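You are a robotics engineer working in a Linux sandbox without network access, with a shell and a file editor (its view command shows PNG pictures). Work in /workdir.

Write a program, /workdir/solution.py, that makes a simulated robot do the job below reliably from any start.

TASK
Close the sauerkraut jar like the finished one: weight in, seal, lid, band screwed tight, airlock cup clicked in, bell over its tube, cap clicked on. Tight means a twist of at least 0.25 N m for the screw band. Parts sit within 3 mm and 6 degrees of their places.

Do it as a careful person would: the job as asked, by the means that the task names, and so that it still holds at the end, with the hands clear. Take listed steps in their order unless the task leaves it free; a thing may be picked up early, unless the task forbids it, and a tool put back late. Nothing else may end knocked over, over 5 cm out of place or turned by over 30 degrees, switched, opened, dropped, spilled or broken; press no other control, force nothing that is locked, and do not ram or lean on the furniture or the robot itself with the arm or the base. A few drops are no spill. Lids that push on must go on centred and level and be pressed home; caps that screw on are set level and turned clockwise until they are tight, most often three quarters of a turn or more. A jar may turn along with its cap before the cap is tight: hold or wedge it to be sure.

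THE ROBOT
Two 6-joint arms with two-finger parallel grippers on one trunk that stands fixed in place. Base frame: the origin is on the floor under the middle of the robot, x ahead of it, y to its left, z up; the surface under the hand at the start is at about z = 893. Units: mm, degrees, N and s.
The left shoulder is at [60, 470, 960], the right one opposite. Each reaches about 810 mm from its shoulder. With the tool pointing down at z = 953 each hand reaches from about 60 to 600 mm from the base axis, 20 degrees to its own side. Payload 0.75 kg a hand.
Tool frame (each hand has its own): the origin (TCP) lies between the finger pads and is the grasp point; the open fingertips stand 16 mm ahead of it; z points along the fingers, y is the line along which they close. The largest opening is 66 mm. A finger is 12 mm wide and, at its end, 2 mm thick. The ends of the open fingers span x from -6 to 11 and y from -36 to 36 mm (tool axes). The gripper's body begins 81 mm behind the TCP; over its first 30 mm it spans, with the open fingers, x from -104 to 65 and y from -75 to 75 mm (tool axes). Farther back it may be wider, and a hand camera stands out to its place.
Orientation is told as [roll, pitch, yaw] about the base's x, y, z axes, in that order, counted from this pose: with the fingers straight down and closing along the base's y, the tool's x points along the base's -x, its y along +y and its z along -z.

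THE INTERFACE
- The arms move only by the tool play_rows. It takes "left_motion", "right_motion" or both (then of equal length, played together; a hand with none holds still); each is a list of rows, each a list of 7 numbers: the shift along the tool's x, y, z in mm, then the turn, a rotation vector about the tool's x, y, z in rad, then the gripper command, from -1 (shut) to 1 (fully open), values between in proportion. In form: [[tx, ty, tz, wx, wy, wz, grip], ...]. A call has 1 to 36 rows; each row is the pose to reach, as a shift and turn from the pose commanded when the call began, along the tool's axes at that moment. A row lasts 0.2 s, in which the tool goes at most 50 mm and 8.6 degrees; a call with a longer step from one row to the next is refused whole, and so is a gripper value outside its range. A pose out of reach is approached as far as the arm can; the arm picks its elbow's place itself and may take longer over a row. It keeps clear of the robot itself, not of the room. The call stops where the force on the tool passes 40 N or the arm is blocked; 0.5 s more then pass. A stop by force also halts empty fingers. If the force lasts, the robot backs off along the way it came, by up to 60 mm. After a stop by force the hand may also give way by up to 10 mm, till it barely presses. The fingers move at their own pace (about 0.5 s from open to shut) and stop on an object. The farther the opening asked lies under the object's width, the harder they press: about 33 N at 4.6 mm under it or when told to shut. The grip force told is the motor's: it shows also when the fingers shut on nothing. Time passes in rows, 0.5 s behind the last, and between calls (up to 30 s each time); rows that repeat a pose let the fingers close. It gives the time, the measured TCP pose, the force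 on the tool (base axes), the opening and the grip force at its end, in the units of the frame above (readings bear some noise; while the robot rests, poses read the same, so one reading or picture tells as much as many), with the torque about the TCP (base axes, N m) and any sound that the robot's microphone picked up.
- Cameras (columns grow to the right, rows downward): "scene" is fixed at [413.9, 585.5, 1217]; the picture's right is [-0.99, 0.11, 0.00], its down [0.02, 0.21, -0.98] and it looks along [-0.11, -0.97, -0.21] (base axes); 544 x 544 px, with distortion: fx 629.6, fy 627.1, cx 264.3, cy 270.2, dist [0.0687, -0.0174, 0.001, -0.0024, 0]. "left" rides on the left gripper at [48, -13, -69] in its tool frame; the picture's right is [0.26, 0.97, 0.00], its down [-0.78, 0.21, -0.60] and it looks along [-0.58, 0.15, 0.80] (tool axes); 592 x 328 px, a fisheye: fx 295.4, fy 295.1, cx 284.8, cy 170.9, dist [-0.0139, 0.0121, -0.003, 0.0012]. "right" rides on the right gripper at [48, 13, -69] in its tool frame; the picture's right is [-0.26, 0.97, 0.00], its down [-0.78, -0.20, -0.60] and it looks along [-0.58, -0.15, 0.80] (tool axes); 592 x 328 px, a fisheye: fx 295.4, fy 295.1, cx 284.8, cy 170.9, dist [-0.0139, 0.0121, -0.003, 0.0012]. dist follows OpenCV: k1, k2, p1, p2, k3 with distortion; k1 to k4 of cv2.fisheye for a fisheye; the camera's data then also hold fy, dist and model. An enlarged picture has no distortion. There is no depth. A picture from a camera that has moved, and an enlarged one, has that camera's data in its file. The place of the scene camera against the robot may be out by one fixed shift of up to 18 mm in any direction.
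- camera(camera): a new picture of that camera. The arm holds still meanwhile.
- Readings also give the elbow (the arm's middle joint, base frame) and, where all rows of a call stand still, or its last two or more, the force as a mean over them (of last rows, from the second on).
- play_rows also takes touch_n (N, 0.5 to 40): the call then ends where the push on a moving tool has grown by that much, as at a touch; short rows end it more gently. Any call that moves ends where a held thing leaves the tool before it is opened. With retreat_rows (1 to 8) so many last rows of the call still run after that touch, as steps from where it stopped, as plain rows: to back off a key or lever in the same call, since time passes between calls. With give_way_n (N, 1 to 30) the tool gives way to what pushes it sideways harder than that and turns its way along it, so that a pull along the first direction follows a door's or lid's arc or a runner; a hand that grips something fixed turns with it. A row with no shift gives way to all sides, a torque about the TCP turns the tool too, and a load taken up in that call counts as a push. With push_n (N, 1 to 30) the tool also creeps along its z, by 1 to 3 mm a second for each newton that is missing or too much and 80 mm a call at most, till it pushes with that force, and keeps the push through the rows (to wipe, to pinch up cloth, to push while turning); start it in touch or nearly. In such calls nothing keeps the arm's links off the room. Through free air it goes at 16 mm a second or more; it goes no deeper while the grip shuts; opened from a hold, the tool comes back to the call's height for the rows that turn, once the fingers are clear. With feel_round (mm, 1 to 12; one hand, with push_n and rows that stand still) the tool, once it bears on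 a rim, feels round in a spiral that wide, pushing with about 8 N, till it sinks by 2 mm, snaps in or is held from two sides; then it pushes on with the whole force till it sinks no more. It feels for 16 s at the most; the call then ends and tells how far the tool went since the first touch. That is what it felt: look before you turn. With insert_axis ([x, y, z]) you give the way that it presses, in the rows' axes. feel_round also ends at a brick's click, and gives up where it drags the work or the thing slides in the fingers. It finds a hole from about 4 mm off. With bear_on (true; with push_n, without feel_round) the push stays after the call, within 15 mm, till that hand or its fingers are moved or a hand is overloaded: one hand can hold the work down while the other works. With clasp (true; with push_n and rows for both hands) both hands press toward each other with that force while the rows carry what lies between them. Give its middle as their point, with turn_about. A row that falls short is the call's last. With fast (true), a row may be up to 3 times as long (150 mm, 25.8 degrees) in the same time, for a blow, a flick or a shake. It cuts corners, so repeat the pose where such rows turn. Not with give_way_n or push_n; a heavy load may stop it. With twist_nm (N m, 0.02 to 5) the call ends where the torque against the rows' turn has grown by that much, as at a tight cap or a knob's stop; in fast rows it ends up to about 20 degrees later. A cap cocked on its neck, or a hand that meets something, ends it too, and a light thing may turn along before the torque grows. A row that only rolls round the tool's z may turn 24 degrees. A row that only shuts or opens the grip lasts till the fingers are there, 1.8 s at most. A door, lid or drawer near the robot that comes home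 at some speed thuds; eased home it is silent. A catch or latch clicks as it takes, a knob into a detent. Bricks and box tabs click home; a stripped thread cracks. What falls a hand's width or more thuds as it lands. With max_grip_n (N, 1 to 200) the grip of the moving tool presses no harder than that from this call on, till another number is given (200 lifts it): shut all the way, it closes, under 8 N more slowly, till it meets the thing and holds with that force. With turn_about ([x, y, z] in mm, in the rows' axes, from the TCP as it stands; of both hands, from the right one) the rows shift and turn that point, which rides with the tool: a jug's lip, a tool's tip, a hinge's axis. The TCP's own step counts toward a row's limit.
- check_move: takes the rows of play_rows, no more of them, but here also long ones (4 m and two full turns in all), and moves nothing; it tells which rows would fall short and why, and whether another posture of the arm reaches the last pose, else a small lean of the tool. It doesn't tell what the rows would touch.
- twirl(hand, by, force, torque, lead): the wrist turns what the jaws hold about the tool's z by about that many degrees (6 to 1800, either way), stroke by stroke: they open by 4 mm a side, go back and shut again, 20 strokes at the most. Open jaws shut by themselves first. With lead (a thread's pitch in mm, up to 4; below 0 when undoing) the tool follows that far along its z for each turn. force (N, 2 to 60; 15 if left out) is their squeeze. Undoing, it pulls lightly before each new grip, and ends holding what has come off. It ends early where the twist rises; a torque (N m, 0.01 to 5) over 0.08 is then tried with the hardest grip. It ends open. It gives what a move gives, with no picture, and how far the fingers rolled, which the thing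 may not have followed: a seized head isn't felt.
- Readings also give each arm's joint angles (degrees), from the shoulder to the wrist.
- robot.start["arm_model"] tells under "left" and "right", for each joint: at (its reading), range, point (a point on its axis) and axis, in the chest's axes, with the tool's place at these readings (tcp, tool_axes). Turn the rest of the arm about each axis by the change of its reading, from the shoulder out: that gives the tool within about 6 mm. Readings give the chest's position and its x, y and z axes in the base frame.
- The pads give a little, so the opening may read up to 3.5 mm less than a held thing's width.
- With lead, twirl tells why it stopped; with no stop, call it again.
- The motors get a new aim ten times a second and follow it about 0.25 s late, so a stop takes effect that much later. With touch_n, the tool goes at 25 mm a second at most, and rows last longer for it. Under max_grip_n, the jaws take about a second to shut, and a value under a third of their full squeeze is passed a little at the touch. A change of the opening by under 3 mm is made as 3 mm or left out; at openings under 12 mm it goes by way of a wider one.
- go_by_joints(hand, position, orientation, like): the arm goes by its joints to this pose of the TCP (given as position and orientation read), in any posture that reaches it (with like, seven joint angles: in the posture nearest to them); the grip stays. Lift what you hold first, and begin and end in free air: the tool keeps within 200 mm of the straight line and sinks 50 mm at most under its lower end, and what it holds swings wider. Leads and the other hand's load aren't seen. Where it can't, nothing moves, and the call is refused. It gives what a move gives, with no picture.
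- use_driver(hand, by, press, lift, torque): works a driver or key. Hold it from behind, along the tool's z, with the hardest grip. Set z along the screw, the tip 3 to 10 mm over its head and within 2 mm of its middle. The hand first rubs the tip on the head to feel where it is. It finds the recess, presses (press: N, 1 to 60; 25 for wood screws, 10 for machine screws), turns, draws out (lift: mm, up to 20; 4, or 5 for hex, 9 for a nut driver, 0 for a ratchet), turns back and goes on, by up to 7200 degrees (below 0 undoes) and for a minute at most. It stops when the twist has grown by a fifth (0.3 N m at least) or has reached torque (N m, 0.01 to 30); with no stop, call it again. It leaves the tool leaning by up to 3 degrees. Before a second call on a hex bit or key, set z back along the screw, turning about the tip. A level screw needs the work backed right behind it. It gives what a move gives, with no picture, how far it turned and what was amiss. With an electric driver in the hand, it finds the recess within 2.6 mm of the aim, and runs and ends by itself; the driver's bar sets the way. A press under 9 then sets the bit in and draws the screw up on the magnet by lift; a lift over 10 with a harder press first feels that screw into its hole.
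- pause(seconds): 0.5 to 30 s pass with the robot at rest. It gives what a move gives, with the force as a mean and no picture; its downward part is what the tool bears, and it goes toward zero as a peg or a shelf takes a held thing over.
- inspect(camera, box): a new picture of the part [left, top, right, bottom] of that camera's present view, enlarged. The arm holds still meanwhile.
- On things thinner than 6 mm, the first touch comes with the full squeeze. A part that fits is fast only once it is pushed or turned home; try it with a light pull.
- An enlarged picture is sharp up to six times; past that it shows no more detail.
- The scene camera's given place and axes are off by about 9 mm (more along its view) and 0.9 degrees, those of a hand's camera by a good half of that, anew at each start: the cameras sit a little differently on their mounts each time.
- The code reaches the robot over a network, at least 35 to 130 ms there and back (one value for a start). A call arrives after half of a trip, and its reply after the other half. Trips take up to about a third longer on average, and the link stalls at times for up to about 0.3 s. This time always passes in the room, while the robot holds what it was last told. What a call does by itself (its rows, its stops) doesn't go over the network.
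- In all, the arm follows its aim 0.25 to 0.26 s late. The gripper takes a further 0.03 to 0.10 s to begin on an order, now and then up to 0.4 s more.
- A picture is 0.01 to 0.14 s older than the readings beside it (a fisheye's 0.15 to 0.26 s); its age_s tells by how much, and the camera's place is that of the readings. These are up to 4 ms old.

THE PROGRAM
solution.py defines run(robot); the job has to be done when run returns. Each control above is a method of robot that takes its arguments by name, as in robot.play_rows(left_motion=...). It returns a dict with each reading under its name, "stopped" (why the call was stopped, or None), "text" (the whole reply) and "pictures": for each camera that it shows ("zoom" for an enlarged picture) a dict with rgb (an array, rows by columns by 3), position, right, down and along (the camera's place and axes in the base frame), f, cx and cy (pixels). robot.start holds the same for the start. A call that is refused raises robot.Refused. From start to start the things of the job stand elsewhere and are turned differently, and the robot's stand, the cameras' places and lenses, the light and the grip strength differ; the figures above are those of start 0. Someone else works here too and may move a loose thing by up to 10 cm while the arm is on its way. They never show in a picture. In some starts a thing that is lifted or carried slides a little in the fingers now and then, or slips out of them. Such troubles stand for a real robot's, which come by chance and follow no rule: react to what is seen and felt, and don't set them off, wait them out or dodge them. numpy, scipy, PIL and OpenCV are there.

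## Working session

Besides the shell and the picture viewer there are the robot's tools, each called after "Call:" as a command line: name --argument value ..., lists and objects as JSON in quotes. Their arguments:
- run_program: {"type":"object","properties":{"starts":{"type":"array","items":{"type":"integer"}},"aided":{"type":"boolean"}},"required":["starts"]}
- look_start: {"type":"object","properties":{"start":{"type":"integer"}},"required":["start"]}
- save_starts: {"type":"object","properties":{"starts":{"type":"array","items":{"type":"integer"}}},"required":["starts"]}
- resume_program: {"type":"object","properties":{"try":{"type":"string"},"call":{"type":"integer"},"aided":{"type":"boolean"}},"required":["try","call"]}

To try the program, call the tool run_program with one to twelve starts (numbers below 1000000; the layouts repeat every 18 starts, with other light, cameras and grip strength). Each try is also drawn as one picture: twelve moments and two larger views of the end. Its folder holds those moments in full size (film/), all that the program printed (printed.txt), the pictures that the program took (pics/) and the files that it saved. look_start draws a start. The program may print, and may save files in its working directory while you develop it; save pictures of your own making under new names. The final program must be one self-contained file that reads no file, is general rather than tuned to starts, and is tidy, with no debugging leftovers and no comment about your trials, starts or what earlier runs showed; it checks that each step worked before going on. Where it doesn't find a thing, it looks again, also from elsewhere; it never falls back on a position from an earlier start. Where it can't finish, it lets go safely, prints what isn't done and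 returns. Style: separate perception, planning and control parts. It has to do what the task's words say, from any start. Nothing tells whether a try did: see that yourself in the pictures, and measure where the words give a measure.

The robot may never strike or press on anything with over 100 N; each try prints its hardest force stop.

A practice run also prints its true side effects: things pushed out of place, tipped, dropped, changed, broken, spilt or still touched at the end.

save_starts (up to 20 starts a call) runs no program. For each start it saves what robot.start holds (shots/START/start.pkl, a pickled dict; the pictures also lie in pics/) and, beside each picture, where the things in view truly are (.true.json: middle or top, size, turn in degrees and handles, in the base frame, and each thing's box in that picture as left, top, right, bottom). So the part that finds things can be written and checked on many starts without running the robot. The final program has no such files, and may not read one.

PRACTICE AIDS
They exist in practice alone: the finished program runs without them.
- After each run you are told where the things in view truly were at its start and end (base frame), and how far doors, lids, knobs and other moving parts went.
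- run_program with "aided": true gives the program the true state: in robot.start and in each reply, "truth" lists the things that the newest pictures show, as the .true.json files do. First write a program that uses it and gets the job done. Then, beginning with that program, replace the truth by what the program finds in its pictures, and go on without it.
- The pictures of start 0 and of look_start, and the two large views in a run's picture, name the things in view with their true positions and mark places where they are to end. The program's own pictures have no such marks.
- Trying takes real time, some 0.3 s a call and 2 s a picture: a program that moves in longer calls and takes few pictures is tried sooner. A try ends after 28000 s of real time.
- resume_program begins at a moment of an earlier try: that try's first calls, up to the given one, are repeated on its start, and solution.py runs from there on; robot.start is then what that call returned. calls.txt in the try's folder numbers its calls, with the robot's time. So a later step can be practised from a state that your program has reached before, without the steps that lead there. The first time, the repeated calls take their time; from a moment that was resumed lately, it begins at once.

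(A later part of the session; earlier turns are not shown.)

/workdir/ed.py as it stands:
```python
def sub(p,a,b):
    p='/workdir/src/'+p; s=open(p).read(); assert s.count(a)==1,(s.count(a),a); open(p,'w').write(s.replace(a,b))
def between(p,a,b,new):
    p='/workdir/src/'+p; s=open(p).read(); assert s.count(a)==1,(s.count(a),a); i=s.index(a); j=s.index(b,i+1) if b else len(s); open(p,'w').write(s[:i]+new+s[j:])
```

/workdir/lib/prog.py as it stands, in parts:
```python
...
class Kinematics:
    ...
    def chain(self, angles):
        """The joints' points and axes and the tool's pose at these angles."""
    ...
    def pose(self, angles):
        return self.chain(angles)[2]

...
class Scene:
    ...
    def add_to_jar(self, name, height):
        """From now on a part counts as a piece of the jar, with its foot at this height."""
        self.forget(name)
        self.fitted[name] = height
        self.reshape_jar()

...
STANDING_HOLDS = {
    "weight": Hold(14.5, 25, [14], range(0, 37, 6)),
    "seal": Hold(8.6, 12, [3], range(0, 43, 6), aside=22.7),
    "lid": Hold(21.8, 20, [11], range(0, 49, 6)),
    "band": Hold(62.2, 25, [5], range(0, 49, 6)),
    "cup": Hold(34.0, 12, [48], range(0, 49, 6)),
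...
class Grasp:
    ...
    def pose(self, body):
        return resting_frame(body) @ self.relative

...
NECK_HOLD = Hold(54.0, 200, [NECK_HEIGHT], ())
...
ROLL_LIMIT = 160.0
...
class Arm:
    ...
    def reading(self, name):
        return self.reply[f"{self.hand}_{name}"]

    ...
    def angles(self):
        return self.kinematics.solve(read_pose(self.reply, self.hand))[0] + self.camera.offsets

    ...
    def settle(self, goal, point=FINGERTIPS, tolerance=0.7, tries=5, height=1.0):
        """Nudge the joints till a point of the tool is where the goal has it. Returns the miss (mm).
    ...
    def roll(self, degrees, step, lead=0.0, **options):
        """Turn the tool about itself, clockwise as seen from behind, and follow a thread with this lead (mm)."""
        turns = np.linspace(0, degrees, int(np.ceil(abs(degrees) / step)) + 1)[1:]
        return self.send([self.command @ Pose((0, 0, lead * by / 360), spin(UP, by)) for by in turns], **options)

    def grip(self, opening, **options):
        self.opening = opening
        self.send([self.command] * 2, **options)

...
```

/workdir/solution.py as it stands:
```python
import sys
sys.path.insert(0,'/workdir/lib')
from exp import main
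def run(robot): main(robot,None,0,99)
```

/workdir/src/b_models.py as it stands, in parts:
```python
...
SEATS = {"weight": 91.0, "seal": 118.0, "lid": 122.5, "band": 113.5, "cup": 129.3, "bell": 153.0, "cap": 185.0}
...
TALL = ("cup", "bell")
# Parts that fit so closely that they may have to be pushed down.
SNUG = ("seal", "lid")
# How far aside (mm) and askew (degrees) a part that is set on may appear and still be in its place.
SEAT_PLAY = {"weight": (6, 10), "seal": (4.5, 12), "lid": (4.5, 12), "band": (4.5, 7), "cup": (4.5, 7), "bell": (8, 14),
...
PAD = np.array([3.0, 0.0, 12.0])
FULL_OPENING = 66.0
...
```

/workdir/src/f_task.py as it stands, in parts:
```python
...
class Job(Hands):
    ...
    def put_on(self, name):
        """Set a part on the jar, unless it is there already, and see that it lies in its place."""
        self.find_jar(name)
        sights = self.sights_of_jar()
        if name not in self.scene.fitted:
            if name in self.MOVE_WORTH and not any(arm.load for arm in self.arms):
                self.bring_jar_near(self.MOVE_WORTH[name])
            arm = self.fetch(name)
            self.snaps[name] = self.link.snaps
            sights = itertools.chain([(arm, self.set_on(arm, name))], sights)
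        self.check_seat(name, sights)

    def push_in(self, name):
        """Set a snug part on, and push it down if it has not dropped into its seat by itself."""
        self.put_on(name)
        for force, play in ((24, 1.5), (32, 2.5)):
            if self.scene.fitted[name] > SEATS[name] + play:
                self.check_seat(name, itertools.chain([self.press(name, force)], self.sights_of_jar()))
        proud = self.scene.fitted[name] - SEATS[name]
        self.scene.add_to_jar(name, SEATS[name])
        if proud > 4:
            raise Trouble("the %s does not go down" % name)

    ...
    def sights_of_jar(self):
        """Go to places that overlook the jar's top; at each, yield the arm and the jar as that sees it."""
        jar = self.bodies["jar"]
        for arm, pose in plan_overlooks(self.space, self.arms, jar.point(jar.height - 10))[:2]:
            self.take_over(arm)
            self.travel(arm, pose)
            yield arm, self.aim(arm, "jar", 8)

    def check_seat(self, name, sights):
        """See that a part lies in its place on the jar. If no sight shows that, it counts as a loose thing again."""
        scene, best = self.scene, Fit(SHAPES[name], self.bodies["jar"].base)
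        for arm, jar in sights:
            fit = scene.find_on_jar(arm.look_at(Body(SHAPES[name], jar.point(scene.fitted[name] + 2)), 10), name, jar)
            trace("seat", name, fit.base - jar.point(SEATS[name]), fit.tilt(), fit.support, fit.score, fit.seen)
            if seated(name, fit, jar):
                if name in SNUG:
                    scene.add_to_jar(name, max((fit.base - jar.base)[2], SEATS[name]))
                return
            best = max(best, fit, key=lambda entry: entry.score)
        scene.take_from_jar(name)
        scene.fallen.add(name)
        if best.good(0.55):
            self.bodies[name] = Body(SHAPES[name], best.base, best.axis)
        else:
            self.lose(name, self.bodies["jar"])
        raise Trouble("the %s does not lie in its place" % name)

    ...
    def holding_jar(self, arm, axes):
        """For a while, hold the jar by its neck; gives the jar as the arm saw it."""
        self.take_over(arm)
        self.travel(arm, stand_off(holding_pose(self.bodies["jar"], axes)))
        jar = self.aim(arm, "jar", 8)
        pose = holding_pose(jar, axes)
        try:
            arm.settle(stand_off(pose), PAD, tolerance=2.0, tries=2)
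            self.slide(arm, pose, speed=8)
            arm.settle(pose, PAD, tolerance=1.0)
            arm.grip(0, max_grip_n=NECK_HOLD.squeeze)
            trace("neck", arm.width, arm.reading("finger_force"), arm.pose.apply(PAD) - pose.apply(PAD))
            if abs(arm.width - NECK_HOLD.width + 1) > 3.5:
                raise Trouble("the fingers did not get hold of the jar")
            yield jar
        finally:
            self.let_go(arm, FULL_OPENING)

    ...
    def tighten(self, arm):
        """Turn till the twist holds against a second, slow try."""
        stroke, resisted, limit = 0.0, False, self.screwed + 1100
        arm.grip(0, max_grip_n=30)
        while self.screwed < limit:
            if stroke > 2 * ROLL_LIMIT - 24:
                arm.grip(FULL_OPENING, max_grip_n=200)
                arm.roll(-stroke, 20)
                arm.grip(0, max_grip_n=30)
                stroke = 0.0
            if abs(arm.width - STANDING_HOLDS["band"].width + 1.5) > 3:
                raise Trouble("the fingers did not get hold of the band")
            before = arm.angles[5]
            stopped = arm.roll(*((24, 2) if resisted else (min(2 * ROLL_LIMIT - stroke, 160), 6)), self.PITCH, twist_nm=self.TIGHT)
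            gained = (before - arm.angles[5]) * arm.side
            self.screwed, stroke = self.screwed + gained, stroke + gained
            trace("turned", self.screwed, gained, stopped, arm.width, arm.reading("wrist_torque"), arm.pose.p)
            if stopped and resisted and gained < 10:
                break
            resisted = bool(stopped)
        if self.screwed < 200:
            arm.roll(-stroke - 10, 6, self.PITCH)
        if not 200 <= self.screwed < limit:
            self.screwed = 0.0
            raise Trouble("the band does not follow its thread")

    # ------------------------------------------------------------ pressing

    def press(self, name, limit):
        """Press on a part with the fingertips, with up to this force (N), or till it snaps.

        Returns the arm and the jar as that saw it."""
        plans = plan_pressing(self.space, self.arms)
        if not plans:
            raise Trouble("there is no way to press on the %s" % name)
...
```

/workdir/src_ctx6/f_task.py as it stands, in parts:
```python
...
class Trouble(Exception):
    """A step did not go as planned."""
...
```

```bash
cd /workdir; cp -r src src_ctx14a; grep -n "SNUG" src/*.py; cat ed.py; grep -n "def seated" -A12 src/c_perception.py
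```

```text
src/b_models.py:29:SNUG = ("seal", "lid")
src/f_task.py:445:                if name in SNUG:
def sub(p,a,b):
    p='/workdir/src/'+p; s=open(p).read(); assert s.count(a)==1,(s.count(a),a); open(p,'w').write(s.replace(a,b))
def between(p,a,b,new):
    p='/workdir/src/'+p; s=open(p).read(); assert s.count(a)==1,(s.count(a),a); i=s.index(a); j=s.index(b,i+1) if b else len(s); open(p,'w').write(s[:i]+new+s[j:])
340:def seated(name, fit, jar):
341-    """Whether a part, as seen, lies in its place on the jar, or will once it is pressed or screwed down."""
342-    offset, (aside, askew) = fit.base - jar.point(RESTS[name]), SEAT_PLAY[name]
343-    return fit.good(0.55) and fit.tilt() < askew and np.hypot(*offset[:2]) < aside and -9 < offset[2] < 1 + askew / 2
344-
345-
346-def find_afar(view, body):
347-    """Fit a body in a picture of the fixed camera, whose place is only roughly known."""
348-    rough = best_fit(view, acquire(view, body, (), 35)[1], Doubt(20, 1.5))
349-    return refine(view, rough, Doubt(3, 1.5), reaches=(4, 3, 3, 3))
350-
351-
352-def sway(view, before):
```

```bash
cd /workdir; cat > e1.py <<'E'
from ed import *
sub('b_models.py','''# Parts that fit so closely that they may have to be pushed down.
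SNUG = ("seal", "lid")
''','')
sub('f_task.py','''        """Set a part on the jar, unless it is there already, and see that it lies in its place."""''',
'''        """Set a part on the jar, unless it is there already, and check its seat; returns how far (mm) it stands proud."""''')
sub('f_task.py','''        self.check_seat(name, sights)

    def push_in''','''        return self.check_seat(name, sights)

    def push_in''')
between('f_task.py','''        self.put_on(name)
        for force, play in''','''        self.scene.add_to_jar(name, SEATS[name])
        if proud > 4:''','''        proud = self.put_on(name)
        for force, play in ((24, 1.5), (32, 2.5)):
            if proud > play:
                self.scene.add_to_jar(name, SEATS[name] + (proud if proud > 3 else 0))
                proud = self.check_seat(name, itertools.chain([self.press(name, force)], self.sights_of_jar()))
''')
sub('f_task.py','''        """See that a part lies in its place on the jar. If no sight shows that, it counts as a loose thing again."""''',
'''        """See that a part lies in its place on the jar; returns how far (mm) it stands proud of its seat.

        If no sight shows it there, it counts as a loose thing again."""''')
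sub('f_task.py','''                if name in SNUG:
                    scene.add_to_jar(name, max((fit.base - jar.base)[2], SEATS[name]))
                return
''','''                return (fit.base - jar.base)[2] - SEATS[name]
''')
sub('f_task.py','''            arm.settle(pose, PAD, tolerance=1.0)
            arm.grip(0, max_grip_n=NECK_HOLD.squeeze)
''','''            if arm.settle(pose, PAD, tolerance=1.0) > 4.5:
                raise Trouble("the fingers did not get to the jar's neck")
            arm.grip(0, max_grip_n=NECK_HOLD.squeeze)
''')
between('f_task.py','''        stroke, resisted, limit = 0.0, False''','''            before = arm.angles[5]''','''        stroke, resisted, limit = 0.0, False, self.screwed + 1100
        self.grip_band(arm)
        while self.screwed < limit:
            if stroke > 2 * ROLL_LIMIT - 24:
                arm.grip(FULL_OPENING, max_grip_n=200)
                arm.roll(-stroke, 20)
                self.grip_band(arm)
                stroke = 0.0
''')
sub('f_task.py','''arm.reading("wrist_torque"), arm.pose.p)
''','''arm.reading("wrist_torque"), arm.pose.p)
            self.check_band(arm)
''')
sub('f_task.py','''            raise Trouble("the band does not follow its thread")
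''','''            raise Trouble("the band does not follow its thread")

    def grip_band(self, arm):
        arm.grip(0, max_grip_n=30)
        self.check_band(arm)

    def check_band(self, arm):
        if abs(arm.width - STANDING_HOLDS["band"].width + 1.5) > 3:
            raise Trouble("the band is not between the fingers")
''')
E
python3 e1.py; diff -r src_ctx14a src; cat build.py; cat unused.py
```

```text
diff -r src_ctx14a/b_models.py src/b_models.py
28,29d27
< # Parts that fit so closely that they may have to be pushed down.
< SNUG = ("seal", "lid")
diff -r src_ctx14a/f_task.py src/f_task.py
308c308
<         """Set a part on the jar, unless it is there already, and see that it lies in its place."""
---
>         """Set a part on the jar, unless it is there already, and check its seat; returns how far (mm) it stands proud."""
317c317
<         self.check_seat(name, sights)
---
>         return self.check_seat(name, sights)
321c321
<         self.put_on(name)
---
>         proud = self.put_on(name)
323,325c323,325
<             if self.scene.fitted[name] > SEATS[name] + play:
<                 self.check_seat(name, itertools.chain([self.press(name, force)], self.sights_of_jar()))
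<         proud = self.scene.fitted[name] - SEATS[name]
---
>             if proud > play:
>                 self.scene.add_to_jar(name, SEATS[name] + (proud if proud > 3 else 0))
>                 proud = self.check_seat(name, itertools.chain([self.press(name, force)], self.sights_of_jar()))
439c439,441
<         """See that a part lies in its place on the jar. If no sight shows that, it counts as a loose thing again."""
---
>         """See that a part lies in its place on the jar; returns how far (mm) it stands proud of its seat.
> 
>         If no sight shows it there, it counts as a loose thing again."""
445,447c447
<                 if name in SNUG:
<                     scene.add_to_jar(name, max((fit.base - jar.base)[2], SEATS[name]))
<                 return
---
>                 return (fit.base - jar.base)[2] - SEATS[name]
480c480,481
<             arm.settle(pose, PAD, tolerance=1.0)
---
>             if arm.settle(pose, PAD, tolerance=1.0) > 4.5:
>                 raise Trouble("the fingers did not get to the jar's neck")
540c541
<         arm.grip(0, max_grip_n=30)
---
>         self.grip_band(arm)
545c546
<                 arm.grip(0, max_grip_n=30)
---
>                 self.grip_band(arm)
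547,548d547
<             if abs(arm.width - STANDING_HOLDS["band"].width + 1.5) > 3:
<                 raise Trouble("the fingers did not get hold of the band")
553a553
>             self.check_band(arm)
561a562,569
> 
>     def grip_band(self, arm):
>         arm.grip(0, max_grip_n=30)
>         self.check_band(arm)
> 
>     def check_band(self, arm):
>         if abs(arm.width - STANDING_HOLDS["band"].width + 1.5) > 3:
>             raise Trouble("the band is not between the fingers")
import glob,sys,ast
s=''.join(open(f).read() for f in sorted(glob.glob('/workdir/src/*.py')))
open('/workdir/lib/prog.py','w').write(s)
if len(sys.argv)>1:
    L=s.split('\n'); drop=set()
    for n in ast.walk(ast.parse(s)):
        if isinstance(n,ast.Expr) and isinstance(n.value,ast.Call) and getattr(n.value.func,'id','') in('trace','show'): drop|=set(range(n.lineno-1,n.end_lineno))
        if isinstance(n,ast.FunctionDef) and n.name in('trace','show'): drop|=set(range(n.lineno-1,n.end_lineno+2))
    s='\n'.join(l for i,l in enumerate(L) if i not in drop); compile(s,'s','exec')
    open('/workdir/solution.py','w').write(s)
import ast,re,collections
s=open('solution.py').read(); t=ast.parse(s)
words=collections.Counter(re.findall(r'[A-Za-z_]\w*',s))
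for n in ast.walk(t):
    if isinstance(n,(ast.FunctionDef,ast.ClassDef)) and words[n.name]<2 and not n.name.startswith('__'): print('unused def',n.name)
    if isinstance(n,ast.FunctionDef):
        st={x.id for x in ast.walk(n) if isinstance(x,ast.Name) and isinstance(x.ctx,ast.Store)}|{a.arg for a in n.args.args}
        ld={x.id for x in ast.walk(n) if isinstance(x,ast.Name) and isinstance(x.ctx,ast.Load)}
        for v in st-ld-{'_','self'}: print('unused var',n.name,v)
    if isinstance(n,ast.Attribute) and isinstance(n.ctx,ast.Store) and words[n.attr]<2: print('unused attr',n.attr)
for n in t.body:
    for x in ast.walk(n) if isinstance(n,(ast.Assign,ast.Import,ast.ImportFrom)) else ():
        nm=x.id if isinstance(x,ast.Name) and isinstance(x.ctx,ast.Store) else (x.asname or x.name) if isinstance(x,ast.alias) else None
        if nm and words[nm]<2: print('unused',nm)
print(len(s.split('\n')),'lines; longest',max(map(len,s.split('\n'))))
```

```bash
cd /workdir; python3 build.py x; python3 unused.py; grep -n "trace\|show(\|open(\|pickle\|import " solution.py; cp solution.py cand_070.py
```

```text
unused var depth clear
2544 lines; longest 139
1:import collections
2:import contextlib
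3:import copy
4:import functools
5:import itertools
7:import cv2
8:import numpy as np
9:from scipy import ndimage
10:from scipy.linalg import block_diag
11:from scipy.spatial import ConvexHull
12:from scipy.spatial.transform import Rotation
970:        tilt = 2 * np.trace(fit.cov[3:, 3:]) + np.radians(0.4) ** 2 if upright else 1e6
```

Call:
run_program --starts '[142,143,144,145,146,147]'

```text
start 142: the program ran to its end; ended at 792 s after 497 calls; force stops 0; side effects: none; picture: runs/070_start142/film.png
truly, at the start (base frame, mm): sauerkraut jar middle [450.0, 5.0, 955.0], turned -135.0 degrees; pickle weight middle [344.0, -33.0, 906.0], turned 85.0 degrees; jar seal middle [358.0, -101.0, 898.0], turned 177.0 degrees; airlock lid middle [477.0, -196.0, 904.0], turned -69.0 degrees; airlock bell middle [393.0, -167.0, 908.0], turned -29.0 degrees; screw band middle [430.0, 129.0, 902.0], turned 180.0 degrees; airlock cup middle [640.0, 147.0, 910.0], turned 88.0 degrees; dust cap middle [478.0, -85.0, 899.0], turned -171.0 degrees; waffle iron lid middle [470.0, -348.0, 982.0], turned to -0.0 degrees (shut 0.0, open 100.0); airlock stand middle [532.0, 110.0, 903.0], turned -180.0 degrees; waffle iron dial middle [528.0, -262.0, 929.0], turned to 0.0 degrees (shut 0.0, open 90.0); waffle iron middle [470.0, -365.0, 929.0], turned -180.0 degrees; finished kraut jar middle [620.0, -30.0, 992.0], turned -135.0 degrees; batter jug middle [634.0, -159.0, 943.0], turned 110.0 degrees
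truly, at the end (base frame, mm): sauerkraut jar middle [356.0, -50.0, 955.0], turned -134.0 degrees; pickle weight middle [355.0, -50.0, 996.0], turned 57.0 degrees; jar seal middle [356.0, -50.0, 1016.0], turned -166.0 degrees; airlock lid middle [357.0, -50.0, 1026.0], turned 74.0 degrees; airlock bell middle [356.0, -50.0, 1061.0], turned 13.0 degrees; screw band middle [356.0, -50.0, 1016.0], turned 8.0 degrees; airlock cup middle [357.0, -50.0, 1055.0], turned 105.0 degrees; dust cap middle [357.0, -50.0, 1084.0], turned 157.0 degrees; waffle iron lid middle [470.0, -348.0, 982.0], turned to -0.0 degrees (shut 0.0, open 100.0); waffle iron middle [470.0, -365.0, 929.0], turned -180.0 degrees; waffle iron dial middle [528.0, -262.0, 929.0], turned to 0.0 degrees (shut 0.0, open 90.0)
truly, parts that move: waffle iron lid turns from 0 (shut) to 100 (open) degrees: -0 at the start, -0 to -0 on the way, -0 at the end; waffle iron dial turns from 0 (shut) to 90 (open) degrees: 0 at the start, 0 to 0 on the way, 0 at the end; top baking drawer slides from 0 (shut) to 392 (open) mm: 0 at the start, 0 to 0 on the way, 0 at the end; vacuum pump knob slides from 0 (shut) to 26 (open) mm: -0 at the start, -0 to -0 on the way, -0 at the end; vacuum canister lid turns from 0 (shut) to 102 (open) degrees: -0 at the start, -0 to -0 on the way, -0 at the end; vacuum release button slides from 0 (shut) to 3 (open) mm: -0 at the start, -0 to -0 on the way, -0 at the end; coffee mill crank turns from 0 (shut) to 360 (open) degrees: -0 at the start, -0 to -0 on the way, -0 at the end
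seal on: the seal slipped out of the fingers
seal on: the jar has been moved
The jar is closed.

start 143: the program ran to its end; ended at 859 s after 508 calls; force stops 0; side effects: none; picture: runs/070_start143/film.png
truly, at the start (base frame, mm): sauerkraut jar middle [427.0, 35.0, 955.0], turned 99.0 degrees; pickle weight middle [504.0, -157.0, 906.0], turned 23.0 degrees; jar seal middle [334.0, -1.0, 898.0], turned -134.0 degrees; airlock lid middle [359.0, -136.0, 904.0], turned 136.0 degrees; airlock bell middle [439.0, -238.0, 908.0], turned -47.0 degrees; screw band middle [671.0, 75.0, 902.0], turned -92.0 degrees; airlock cup middle [404.0, 146.0, 910.0], turned 93.0 degrees; dust cap middle [490.0, -61.0, 899.0], turned -171.0 degrees; waffle iron lid middle [470.0, -349.0, 982.0], turned to -0.0 degrees (shut 0.0, open 100.0); airlock stand middle [532.0, 110.0, 903.0], turned 180.0 degrees; waffle iron dial middle [528.0, -263.0, 929.0], turned to 0.0 degrees (shut 0.0, open 90.0); waffle iron middle [470.0, -366.0, 929.0], turned 180.0 degrees; finished kraut jar middle [620.0, -30.0, 992.0], turned -135.0 degrees; batter jug middle [634.0, -159.0, 943.0], turned 110.0 degrees
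truly, at the end (base frame, mm): sauerkraut jar middle [362.0, 64.0, 955.0], turned 93.0 degrees; pickle weight middle [363.0, 63.0, 996.0], turned 92.0 degrees; airlock lid middle [363.0, 64.0, 1026.0], turned -169.0 degrees; airlock bell middle [363.0, 64.0, 1061.0], turned 27.0 degrees; screw band middle [362.0, 64.0, 1016.0], turned -55.0 degrees; airlock cup middle [363.0, 64.0, 1055.0], turned 73.0 degrees; dust cap middle [363.0, 64.0, 1084.0], turned -125.0 degrees; waffle iron lid middle [470.0, -349.0, 982.0], turned to -0.0 degrees (shut 0.0, open 100.0); waffle iron middle [470.0, -366.0, 929.0], turned 180.0 degrees; waffle iron dial middle [528.0, -263.0, 929.0], turned to 0.0 degrees (shut 0.0, open 90.0)
truly, parts that move: waffle iron lid turns from 0 (shut) to 100 (open) degrees: -0 at the start, -0 to -0 on the way, -0 at the end; waffle iron dial turns from 0 (shut) to 90 (open) degrees: 0 at the start, 0 to 0 on the way, 0 at the end; top baking drawer slides from 0 (shut) to 392 (open) mm: 0 at the start, 0 to 0 on the way, 0 at the end; vacuum pump knob slides from 0 (shut) to 26 (open) mm: -0 at the start, -0 to -0 on the way, -0 at the end; vacuum canister lid turns from 0 (shut) to 102 (open) degrees: -0 at the start, -0 to -0 on the way, -0 at the end; coffee mill crank turns from 0 (shut) to 360 (open) degrees: -0 at the start, -0 to -0 on the way, -0 at the end; vacuum release button slides from 0 (shut) to 3 (open) mm: -0 at the start, -0 to -0 on the way, -0 at the end
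The jar is closed.

start 144: the program ran to its end; ended at 765 s after 477 calls; force stops 0; side effects: none; picture: runs/070_start144/film.png
truly, at the start (base frame, mm): sauerkraut jar middle [480.0, -112.0, 955.0], turned 111.0 degrees; pickle weight middle [347.0, -34.0, 906.0], turned 177.0 degrees; jar seal middle [332.0, -145.0, 898.0], turned -82.0 degrees; airlock lid middle [413.0, -291.0, 904.0], turned 121.0 degrees; airlock bell middle [407.0, -53.0, 908.0], turned 25.0 degrees; screw band middle [455.0, 27.0, 902.0], turned 176.0 degrees; airlock cup middle [546.0, -32.0, 910.0], turned 84.0 degrees; dust cap middle [414.0, -195.0, 899.0], turned 171.0 degrees; waffle iron lid middle [470.0, -449.0, 982.0], turned to -0.0 degrees (shut 0.0, open 100.0); waffle iron dial middle [528.0, -363.0, 929.0], turned to 0.0 degrees (shut 0.0, open 90.0); finished kraut jar middle [620.0, -130.0, 992.0], turned -135.0 degrees; waffle iron middle [470.0, -466.0, 929.0], turned 180.0 degrees; airlock stand middle [532.0, 10.0, 903.0], turned 180.0 degrees; batter jug middle [634.0, -259.0, 943.0], turned 110.0 degrees
truly, at the end (base frame, mm): sauerkraut jar middle [425.0, -119.0, 955.0], turned 106.0 degrees; pickle weight middle [426.0, -119.0, 996.0], turned 145.0 degrees; jar seal middle [425.0, -119.0, 1016.0], turned -102.0 degrees; airlock lid middle [425.0, -119.0, 1026.0], turned -139.0 degrees; airlock bell middle [425.0, -120.0, 1061.0], turned 93.0 degrees; screw band middle [425.0, -119.0, 1016.0], turned 4.0 degrees; airlock cup middle [425.0, -119.0, 1055.0], turned 170.0 degrees; dust cap middle [425.0, -119.0, 1084.0], turned -168.0 degrees; waffle iron lid middle [470.0, -449.0, 982.0], turned to -0.0 degrees (shut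 0.0, open 100.0); waffle iron middle [470.0, -466.0, 929.0], turned 180.0 degrees; waffle iron dial middle [528.0, -363.0, 929.0], turned to 0.0 degrees (shut 0.0, open 90.0)
truly, parts that move: waffle iron lid turns from 0 (shut) to 100 (open) degrees: -0 at the start, -0 to -0 on the way, -0 at the end; waffle iron dial turns from 0 (shut) to 90 (open) degrees: 0 at the start, 0 to 0 on the way, 0 at the end; top baking drawer slides from 0 (shut) to 392 (open) mm: 0 at the start, 0 to 0 on the way, 0 at the end; vacuum pump knob slides from 0 (shut) to 26 (open) mm: -0 at the start, -0 to -0 on the way, -0 at the end; vacuum canister lid turns from 0 (shut) to 102 (open) degrees: -0 at the start, -0 to -0 on the way, -0 at the end; coffee mill crank turns from 0 (shut) to 360 (open) degrees: -0 at the start, -0 to -0 on the way, -0 at the end; vacuum release button slides from 0 (shut) to 3 (open) mm: -0 at the start, -0 to -0 on the way, -0 at the end; second baking drawer slides from 0 (shut) to 392 (open) mm: 0 at the start, 0 to 0 on the way, 0 at the end
The jar is closed.

start 145: the program ran to its end; ended at 767 s after 466 calls; force stops 0; side effects: none; picture: runs/070_start145/film.png
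truly, at the start (base frame, mm): sauerkraut jar middle [412.0, -3.0, 955.0], turned 83.0 degrees; pickle weight middle [330.0, 132.0, 906.0], turned -16.0 degrees; jar seal middle [308.0, 40.0, 898.0], turned 1.0 degrees; airlock lid middle [342.0, -183.0, 904.0], turned -178.0 degrees; airlock bell middle [506.0, -183.0, 908.0], turned -15.0 degrees; screw band middle [438.0, 106.0, 902.0], turned 167.0 degrees; airlock cup middle [544.0, 17.0, 910.0], turned -14.0 degrees; dust cap middle [401.0, -82.0, 899.0], turned -171.0 degrees; waffle iron lid middle [470.0, -349.0, 982.0], turned to -0.0 degrees (shut 0.0, open 100.0); airlock stand middle [532.0, 110.0, 903.0], turned 180.0 degrees; waffle iron dial middle [528.0, -263.0, 929.0], turned to 0.0 degrees (shut 0.0, open 90.0); waffle iron middle [470.0, -366.0, 929.0], turned 180.0 degrees; finished kraut jar middle [620.0, -30.0, 992.0], turned -135.0 degrees; batter jug middle [634.0, -159.0, 943.0], turned 110.0 degrees
truly, at the end (base frame, mm): sauerkraut jar middle [346.0, 117.0, 955.0], turned 80.0 degrees; pickle weight middle [346.0, 118.0, 996.0], turned 10.0 degrees; jar seal middle [346.0, 117.0, 1016.0], turned -64.0 degrees; airlock lid middle [345.0, 117.0, 1026.0], turned -126.0 degrees; airlock bell middle [343.0, 115.0, 1061.0], turned 83.0 degrees; screw band middle [346.0, 117.0, 1016.0], turned 45.0 degrees; airlock cup middle [345.0, 117.0, 1055.0], turned 164.0 degrees; dust cap middle [345.0, 117.0, 1084.0], turned -179.0 degrees; waffle iron lid middle [470.0, -349.0, 982.0], turned to -0.0 degrees (shut 0.0, open 100.0); waffle iron middle [470.0, -366.0, 929.0], turned 180.0 degrees; waffle iron dial middle [528.0, -263.0, 929.0], turned to 0.0 degrees (shut 0.0, open 90.0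)
truly, parts that move: waffle iron lid turns from 0 (shut) to 100 (open) degrees: -0 at the start, -0 to -0 on the way, -0 at the end; waffle iron dial turns from 0 (shut) to 90 (open) degrees: 0 at the start, 0 to 0 on the way, 0 at the end; top baking drawer slides from 0 (shut) to 392 (open) mm: 0 at the start, 0 to 0 on the way, 0 at the end; vacuum pump knob slides from 0 (shut) to 26 (open) mm: -0 at the start, -0 to -0 on the way, -0 at the end; vacuum canister lid turns from 0 (shut) to 102 (open) degrees: -0 at the start, -0 to -0 on the way, -0 at the end; coffee mill crank turns from 0 (shut) to 360 (open) degrees: -0 at the start, -0 to -0 on the way, -0 at the end; vacuum release button slides from 0 (shut) to 3 (open) mm: -0 at the start, -0 to -0 on the way, -0 at the end; second baking drawer slides from 0 (shut) to 392 (open) mm: 0 at the start, 0 to 0 on the way, 0 at the end
The jar is closed.

start 146: the program ran to its end; ended at 827 s after 493 calls; force stops 0; side effects: none; picture: runs/070_start146/film.png
truly, at the start (base frame, mm): sauerkraut jar middle [474.0, 123.0, 955.0], turned -103.0 degrees; pickle weight middle [414.0, 32.0, 906.0], turned 76.0 degrees; jar seal middle [445.0, -48.0, 898.0], turned -55.0 degrees; airlock lid middle [629.0, -13.0, 904.0], turned 102.0 degrees; airlock bell middle [347.0, 107.0, 908.0], turned 0.0 degrees; screw band middle [370.0, 182.0, 902.0], turned -134.0 degrees; airlock cup middle [578.0, 337.0, 910.0], turned -103.0 degrees; dust cap middle [499.0, 21.0, 899.0], turned -137.0 degrees; airlock stand middle [440.0, 242.0, 903.0], turned -135.0 degrees; finished kraut jar middle [601.0, 205.0, 992.0], turned -90.0 degrees
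truly, at the end (base frame, mm): sauerkraut jar middle [414.0, 96.0, 955.0], turned -109.0 degrees; pickle weight middle [413.0, 97.0, 996.0], turned 38.0 degrees; jar seal middle [414.0, 96.0, 1016.0], turned -49.0 degrees; airlock lid middle [414.0, 95.0, 1026.0], turned 70.0 degrees; airlock bell middle [416.0, 95.0, 1061.0], turned -31.0 degrees; screw band middle [414.0, 96.0, 1016.0], turned -39.0 degrees; airlock cup middle [414.0, 95.0, 1055.0], turned 87.0 degrees; dust cap middle [414.0, 95.0, 1084.0], turned -174.0 degrees; airlock stand middle [440.0, 242.0, 903.0], turned -135.0 degrees
truly, parts that move: waffle iron dial turns from 0 (shut) to 90 (open) degrees: 0 at the start, 0 to 0 on the way, 0 at the end; waffle iron lid turns from 0 (shut) to 100 (open) degrees: -0 at the start, -0 to -0 on the way, -0 at the end; top baking drawer slides from 0 (shut) to 392 (open) mm: 0 at the start, 0 to 0 on the way, 0 at the end; vacuum canister lid turns from 0 (shut) to 102 (open) degrees: -0 at the start, -0 to -0 on the way, -0 at the end; vacuum pump knob slides from 0 (shut) to 26 (open) mm: -0 at the start, -0 to -0 on the way, -0 at the end; second baking drawer slides from 0 (shut) to 392 (open) mm: 0 at the start, 0 to 0 on the way, 0 at the end
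The jar is closed.

start 147: the program ran to its end; ended at 745 s after 476 calls; force stops 0; side effects: none; picture: runs/070_start147/film.png
truly, at the start (base frame, mm): sauerkraut jar middle [422.0, 113.0, 955.0], turned -100.0 degrees; pickle weight middle [326.0, 250.0, 906.0], turned -129.0 degrees; jar seal middle [331.0, 138.0, 898.0], turned -113.0 degrees; airlock lid middle [383.0, -54.0, 904.0], turned -52.0 degrees; airlock bell middle [478.0, -59.0, 908.0], turned 94.0 degrees; screw band middle [441.0, 209.0, 902.0], turned -158.0 degrees; airlock cup middle [660.0, 183.0, 910.0], turned -98.0 degrees; dust cap middle [427.0, 27.0, 899.0], turned 156.0 degrees; waffle iron lid middle [470.0, -248.0, 982.0], turned to -0.0 degrees (shut 0.0, open 100.0); airlock stand middle [532.0, 210.0, 903.0], turned -180.0 degrees; waffle iron middle [470.0, -265.0, 929.0], turned -180.0 degrees; finished kraut jar middle [620.0, 70.0, 992.0], turned -135.0 degrees; vacuum pump knob middle [700.0, -340.0, 1099.0], slid to -0.0 (shut 0.0, open 26.0); vacuum canister lid middle [700.0, -333.0, 1042.0], turned to -0.0 degrees (shut 0.0, open 102.0); waffle iron dial middle [528.0, -162.0, 929.0], turned to 0.0 degrees (shut 0.0, open 90.0)
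truly, at the end (base frame, mm): sauerkraut jar middle [422.0, 115.0, 955.0], turned -107.0 degrees; pickle weight middle [421.0, 116.0, 996.0], turned -140.0 degrees; jar seal middle [422.0, 115.0, 1016.0], turned -154.0 degrees; airlock lid middle [423.0, 116.0, 1026.0], turned -44.0 degrees; airlock bell middle [423.0, 116.0, 1061.0], turned 71.0 degrees; screw band middle [422.0, 115.0, 1016.0], turned -4.0 degrees; airlock cup middle [423.0, 116.0, 1055.0], turned 130.0 degrees; dust cap middle [423.0, 116.0, 1084.0], turned 88.0 degrees; waffle iron lid middle [470.0, -248.0, 982.0], turned to -0.0 degrees (shut 0.0, open 100.0); waffle iron middle [470.0, -265.0, 929.0], turned -180.0 degrees; airlock stand middle [532.0, 210.0, 903.0], turned -180.0 degrees
truly, parts that move: waffle iron lid turns from 0 (shut) to 100 (open) degrees: -0 at the start, -0 to -0 on the way, -0 at the end; vacuum pump knob slides from 0 (shut) to 26 (open) mm: -0 at the start, -0 to -0 on the way, -0 at the end; vacuum canister lid turns from 0 (shut) to 102 (open) degrees: -0 at the start, -0 to -0 on the way, -0 at the end; waffle iron dial turns from 0 (shut) to 90 (open) degrees: 0 at the start, 0 to 0 on the way, 0 at the end; top baking drawer slides from 0 (shut) to 392 (open) mm: 0 at the start, 0 to 0 on the way, 0 at the end; vacuum release button slides from 0 (shut) to 3 (open) mm: -0 at the start, -0 to -0 on the way, -0 at the end; coffee mill crank turns from 0 (shut) to 360 (open) degrees: -0 at the start, -0 to -0 on the way, -0 at the end; second baking drawer slides from 0 (shut) to 392 (open) mm: 0 at the start, 0 to 0 on the way, 0 at the end
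seal on: the seal is not where it was
The jar is closed.
```

```bash
cd /workdir; cmp solution.py cand_070.py && echo same; ls runs/070_start145 runs/070_start145/pics | tail -30; tail -90 runs/070_start145/calls.txt | grep -n inspect; grep -n "def depth" -B3 -A22 src/a_geometry.py | head -90
```

```text
same
440_zoom.json
440_zoom.png
444_zoom.json
444_zoom.png
447_zoom.json
447_zoom.png
458_zoom.json
458_zoom.png
460_zoom.json
460_zoom.png
462_zoom.json
462_zoom.png
464_zoom.json
464_zoom.png
465_zoom.json
465_zoom.png
472_zoom.json
472_zoom.png
476_zoom.json
476_zoom.png
478_zoom.json
478_zoom.png
481_zoom.json
481_zoom.png
485_zoom.json
485_zoom.png
487_zoom.json
487_zoom.png
489_zoom.json
489_zoom.png
1:377 627.2 s inspect
3:379 633.7 s inspect
5:381 635.9 s inspect
7:383 637.6 s inspect
14:390 646.2 s inspect
19:395 653.5 s inspect
24:400 662.9 s inspect
28:404 676.3 s inspect
30:406 678.4 s inspect
41:417 693.6 s inspect
43:419 697.9 s inspect
45:421 700.2 s inspect
47:423 702.2 s inspect
48:424 702.5 s inspect
55:431 712.5 s inspect
58:434 718.0 s inspect
60:436 720.0 s inspect
63:439 723.0 s inspect
67:443 728.3 s inspect
69:445 730.5 s inspect
71:447 732.6 s inspect
309-        local = self.frame().local(points)
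310-        return np.min([shape.distance(local) for shape in self.shapes], axis=0)
311-
312:    def depth(self, origins, directions, clear=False):
313-        """How far rays go before an opaque part of the body stops them, or with clear, any part."""
314-        frame = self.frame()
315-        o, d = frame.local(origins), directions @ frame.R
316-        return np.min([np.full(len(d), np.inf)] + [s.hits(o, d)[0] for s in self.shapes if clear or not s.clear], axis=0)
317-
318-    def colours_seen(self, eye, directions):
319-        """The colour that each ray meets; an opaque part shows through a clear one."""
320-        frame, colours, depths = self.frame(), [np.full(len(directions), "")], [np.full(len(directions), 1e9)]
321-        for shape in self.shapes:
322-            depth, face = shape.hits(frame.local(eye)[None], directions @ frame.R)
323-            colours.append(np.array(shape.colours)[face])
324-            depths.append(depth + 1e3 * shape.clear)
325-        return np.choose(np.argmin(depths, axis=0), colours)
```

View /workdir/runs/070_start145/film.png

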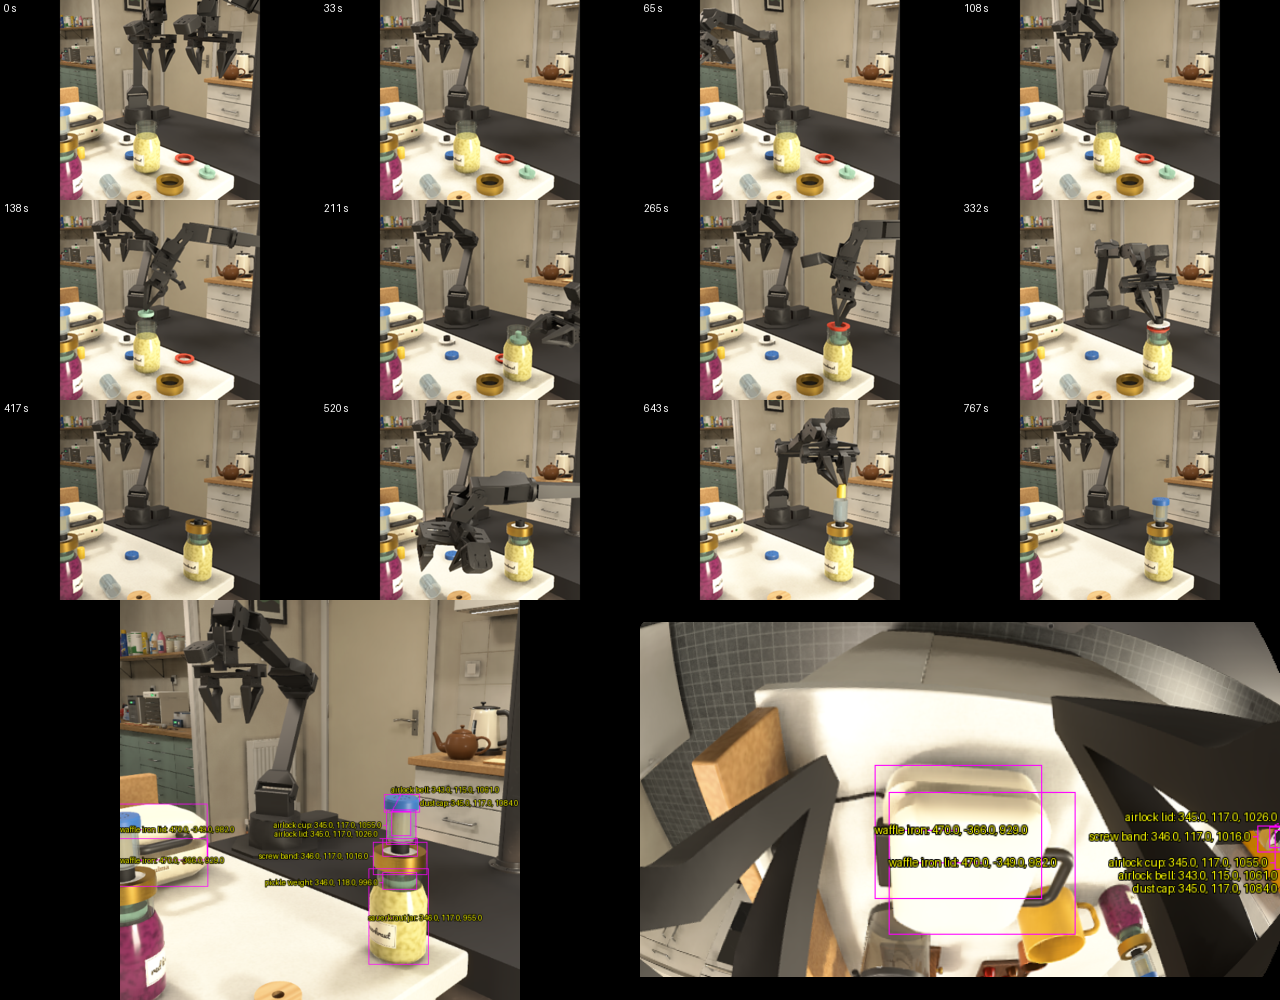

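```bash
cd /workdir; cat > probe.py <<'E'
def run(robot):
    r = robot.camera(camera="scene")
    for t in r["truth"]:
        if t["name"] in ("sauerkraut jar", "airlock cup", "airlock bell", "dust cap"):
            print(t["name"], t["centre"], t["tilt"], t["foot_top_z"])
E
cp probe.py solution.py
```

```text
(no output)
```

Call:
resume_program --try "070_start145" --call 400 --aided true

```text
start 145: the program ran to its end; ended at 663 s after 1 calls; force stops 0; side effects: none; picture: runs/071_start145/film.png
truly, at the start (base frame, mm): sauerkraut jar middle [412.0, -3.0, 955.0], turned 83.0 degrees; pickle weight middle [330.0, 132.0, 906.0], turned -16.0 degrees; jar seal middle [308.0, 40.0, 898.0], turned 1.0 degrees; airlock lid middle [342.0, -183.0, 904.0], turned -178.0 degrees; airlock bell middle [506.0, -183.0, 908.0], turned -15.0 degrees; screw band middle [438.0, 106.0, 902.0], turned 167.0 degrees; airlock cup middle [544.0, 17.0, 910.0], turned -14.0 degrees; dust cap middle [401.0, -82.0, 899.0], turned -171.0 degrees; waffle iron lid middle [470.0, -349.0, 982.0], turned to -0.0 degrees (shut 0.0, open 100.0); airlock stand middle [532.0, 110.0, 903.0], turned 180.0 degrees; waffle iron dial middle [528.0, -263.0, 929.0], turned to 0.0 degrees (shut 0.0, open 90.0); waffle iron middle [470.0, -366.0, 929.0], turned 180.0 degrees; finished kraut jar middle [620.0, -30.0, 992.0], turned -135.0 degrees; batter jug middle [634.0, -159.0, 943.0], turned 110.0 degrees
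truly, at the end (base frame, mm): sauerkraut jar middle [346.0, 117.0, 955.0], turned 80.0 degrees; pickle weight middle [346.0, 117.0, 996.0], turned 10.0 degrees; jar seal middle [346.0, 117.0, 1016.0], turned -64.0 degrees; airlock lid middle [345.0, 117.0, 1026.0], turned -126.0 degrees; airlock bell middle [343.0, 115.0, 1061.0], turned 83.0 degrees; screw band middle [346.0, 117.0, 1016.0], turned 45.0 degrees; airlock cup middle [345.0, 117.0, 1055.0], turned 164.0 degrees; dust cap middle [401.0, -82.0, 899.0], turned -171.0 degrees; airlock stand middle [532.0, 110.0, 903.0], turned 180.0 degrees; finished kraut jar middle [620.0, -30.0, 992.0], turned -135.0 degrees
truly, parts that move: waffle iron lid turns from 0 (shut) to 100 (open) degrees: -0 at the start, -0 to -0 on the way, -0 at the end; waffle iron dial turns from 0 (shut) to 90 (open) degrees: 0 at the start, 0 to 0 on the way, 0 at the end; top baking drawer slides from 0 (shut) to 392 (open) mm: 0 at the start, 0 to 0 on the way, 0 at the end; vacuum pump knob slides from 0 (shut) to 26 (open) mm: -0 at the start, -0 to -0 on the way, -0 at the end; vacuum canister lid turns from 0 (shut) to 102 (open) degrees: -0 at the start, -0 to -0 on the way, -0 at the end; coffee mill crank turns from 0 (shut) to 360 (open) degrees: -0 at the start, -0 to -0 on the way, -0 at the end; second baking drawer slides from 0 (shut) to 392 (open) mm: 0 at the start, 0 to 0 on the way, 0 at the end
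sauerkraut jar [346.0, 117.0, 955.0] 0 [893.0, 1018.0]
airlock bell [343.0, 115.0, 1061.0] 0 [1046.0, 1077.0]
airlock cup [345.0, 117.0, 1055.0] 0 [1023.0, 1088.0]
dust cap [401.0, -82.0, 899.0] 0 [893.0, 905.0]
```

```bash
cd /workdir; cp cand_070.py solution.py; cat mont.py; sed -n '366,402p' runs/070_start145/calls.txt | tr '\n' ';'; ls runs/070_start145/pics | grep png | tail -32 | tr '\n' ' '; cat runs/070_start145/pics/465_zoom.json
```

```text
import sys,cv2,numpy as np
def mont(ims,out,cols=4,w=None):
    ims=[cv2.imread(f) if isinstance(f,str) else f for f in ims]
    if w: ims=[cv2.resize(i,(w,int(i.shape[0]*w/i.shape[1])),interpolation=cv2.INTER_AREA if w<i.shape[1] else cv2.INTER_CUBIC) for i in ims]
    H=max(i.shape[0] for i in ims); W=max(i.shape[1] for i in ims)
    n=len(ims); rows=(n+cols-1)//cols
    M=np.zeros((rows*H,min(cols,n)*W,3),np.uint8)
    for k,i in enumerate(ims):
        M[k//cols*H:k//cols*H+i.shape[0],k%cols*W:k%cols*W+i.shape[1]]=i
    cv2.imwrite(out,M)
if __name__=='__main__':
    import os
    fs=sys.argv[4:]
    ims=[]
    for f in fs:
        i=cv2.imread(f); cv2.putText(i,os.path.basename(f)[:-4],(4,16),0,0.55,(255,0,255),2); ims.append(i)
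    mont(ims,sys.argv[1],int(sys.argv[2]),int(sys.argv[3]) or None)
366 610.1 s play_rows;367 611.1 s play_rows;368 616.4 s play_rows;369 616.5 s inspect;370 618.5 s play_rows;371 618.5 s inspect;372 619.9 s play_rows;373 621.2 s play_rows;374 623.5 s play_rows;375 625.3 s play_rows;376 627.1 s play_rows;377 627.2 s inspect;378 633.6 s play_rows;379 633.7 s inspect;380 635.8 s play_rows;381 635.9 s inspect;382 637.5 s play_rows;383 637.6 s inspect;384 639.2 s play_rows;385 640.6 s play_rows;386 642.0 s play_rows;387 643.4 s play_rows;388 644.8 s play_rows;389 646.2 s play_rows;390 646.2 s inspect;391 649.3 s play_rows;392 650.7 s play_rows;393 652.1 s play_rows;394 653.5 s play_rows;395 653.5 s inspect;396 655.9 s play_rows;397 657.5 s play_rows;398 660.3 s play_rows;399 662.8 s play_rows;400 662.9 s inspect;401 668.5 s play_rows;402 669.5 s play_rows;362_zoom.png 365_zoom.png 367_zoom.png 368_zoom.png 375_zoom.png 378_zoom.png 383_zoom.png 385_zoom.png 388_zoom.png 408_zoom.png 410_zoom.png 416_zoom.png 418_zoom.png 420_zoom.png 422_zoom.png 430_zoom.png 435_zoom.png 440_zoom.png 444_zoom.png 447_zoom.png 458_zoom.png 460_zoom.png 462_zoom.png 464_zoom.png 465_zoom.png 472_zoom.png 476_zoom.png 478_zoom.png 481_zoom.png 485_zoom.png 487_zoom.png 489_zoom.png {"position": [833.1, 475.7, 1228.4], "right": [-0.721, 0.6929, 0.0], "down": [0.1483, 0.1543, -0.9768], "along": [-0.6768, -0.7043, -0.214], "f": 1511.0, "cx": 41.8, "cy": 26.5, "age_s": 0.07}
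```

```bash
cd /workdir; P=runs/070_start145/pics; python3 mont.py v/b145.png 4 400 $P/410_zoom.png $P/416_zoom.png $P/418_zoom.png $P/420_zoom.png $P/422_zoom.png $P/430_zoom.png $P/435_zoom.png $P/440_zoom.png $P/444_zoom.png $P/447_zoom.png $P/458_zoom.png $P/460_zoom.png
```

```text
(no output)
```

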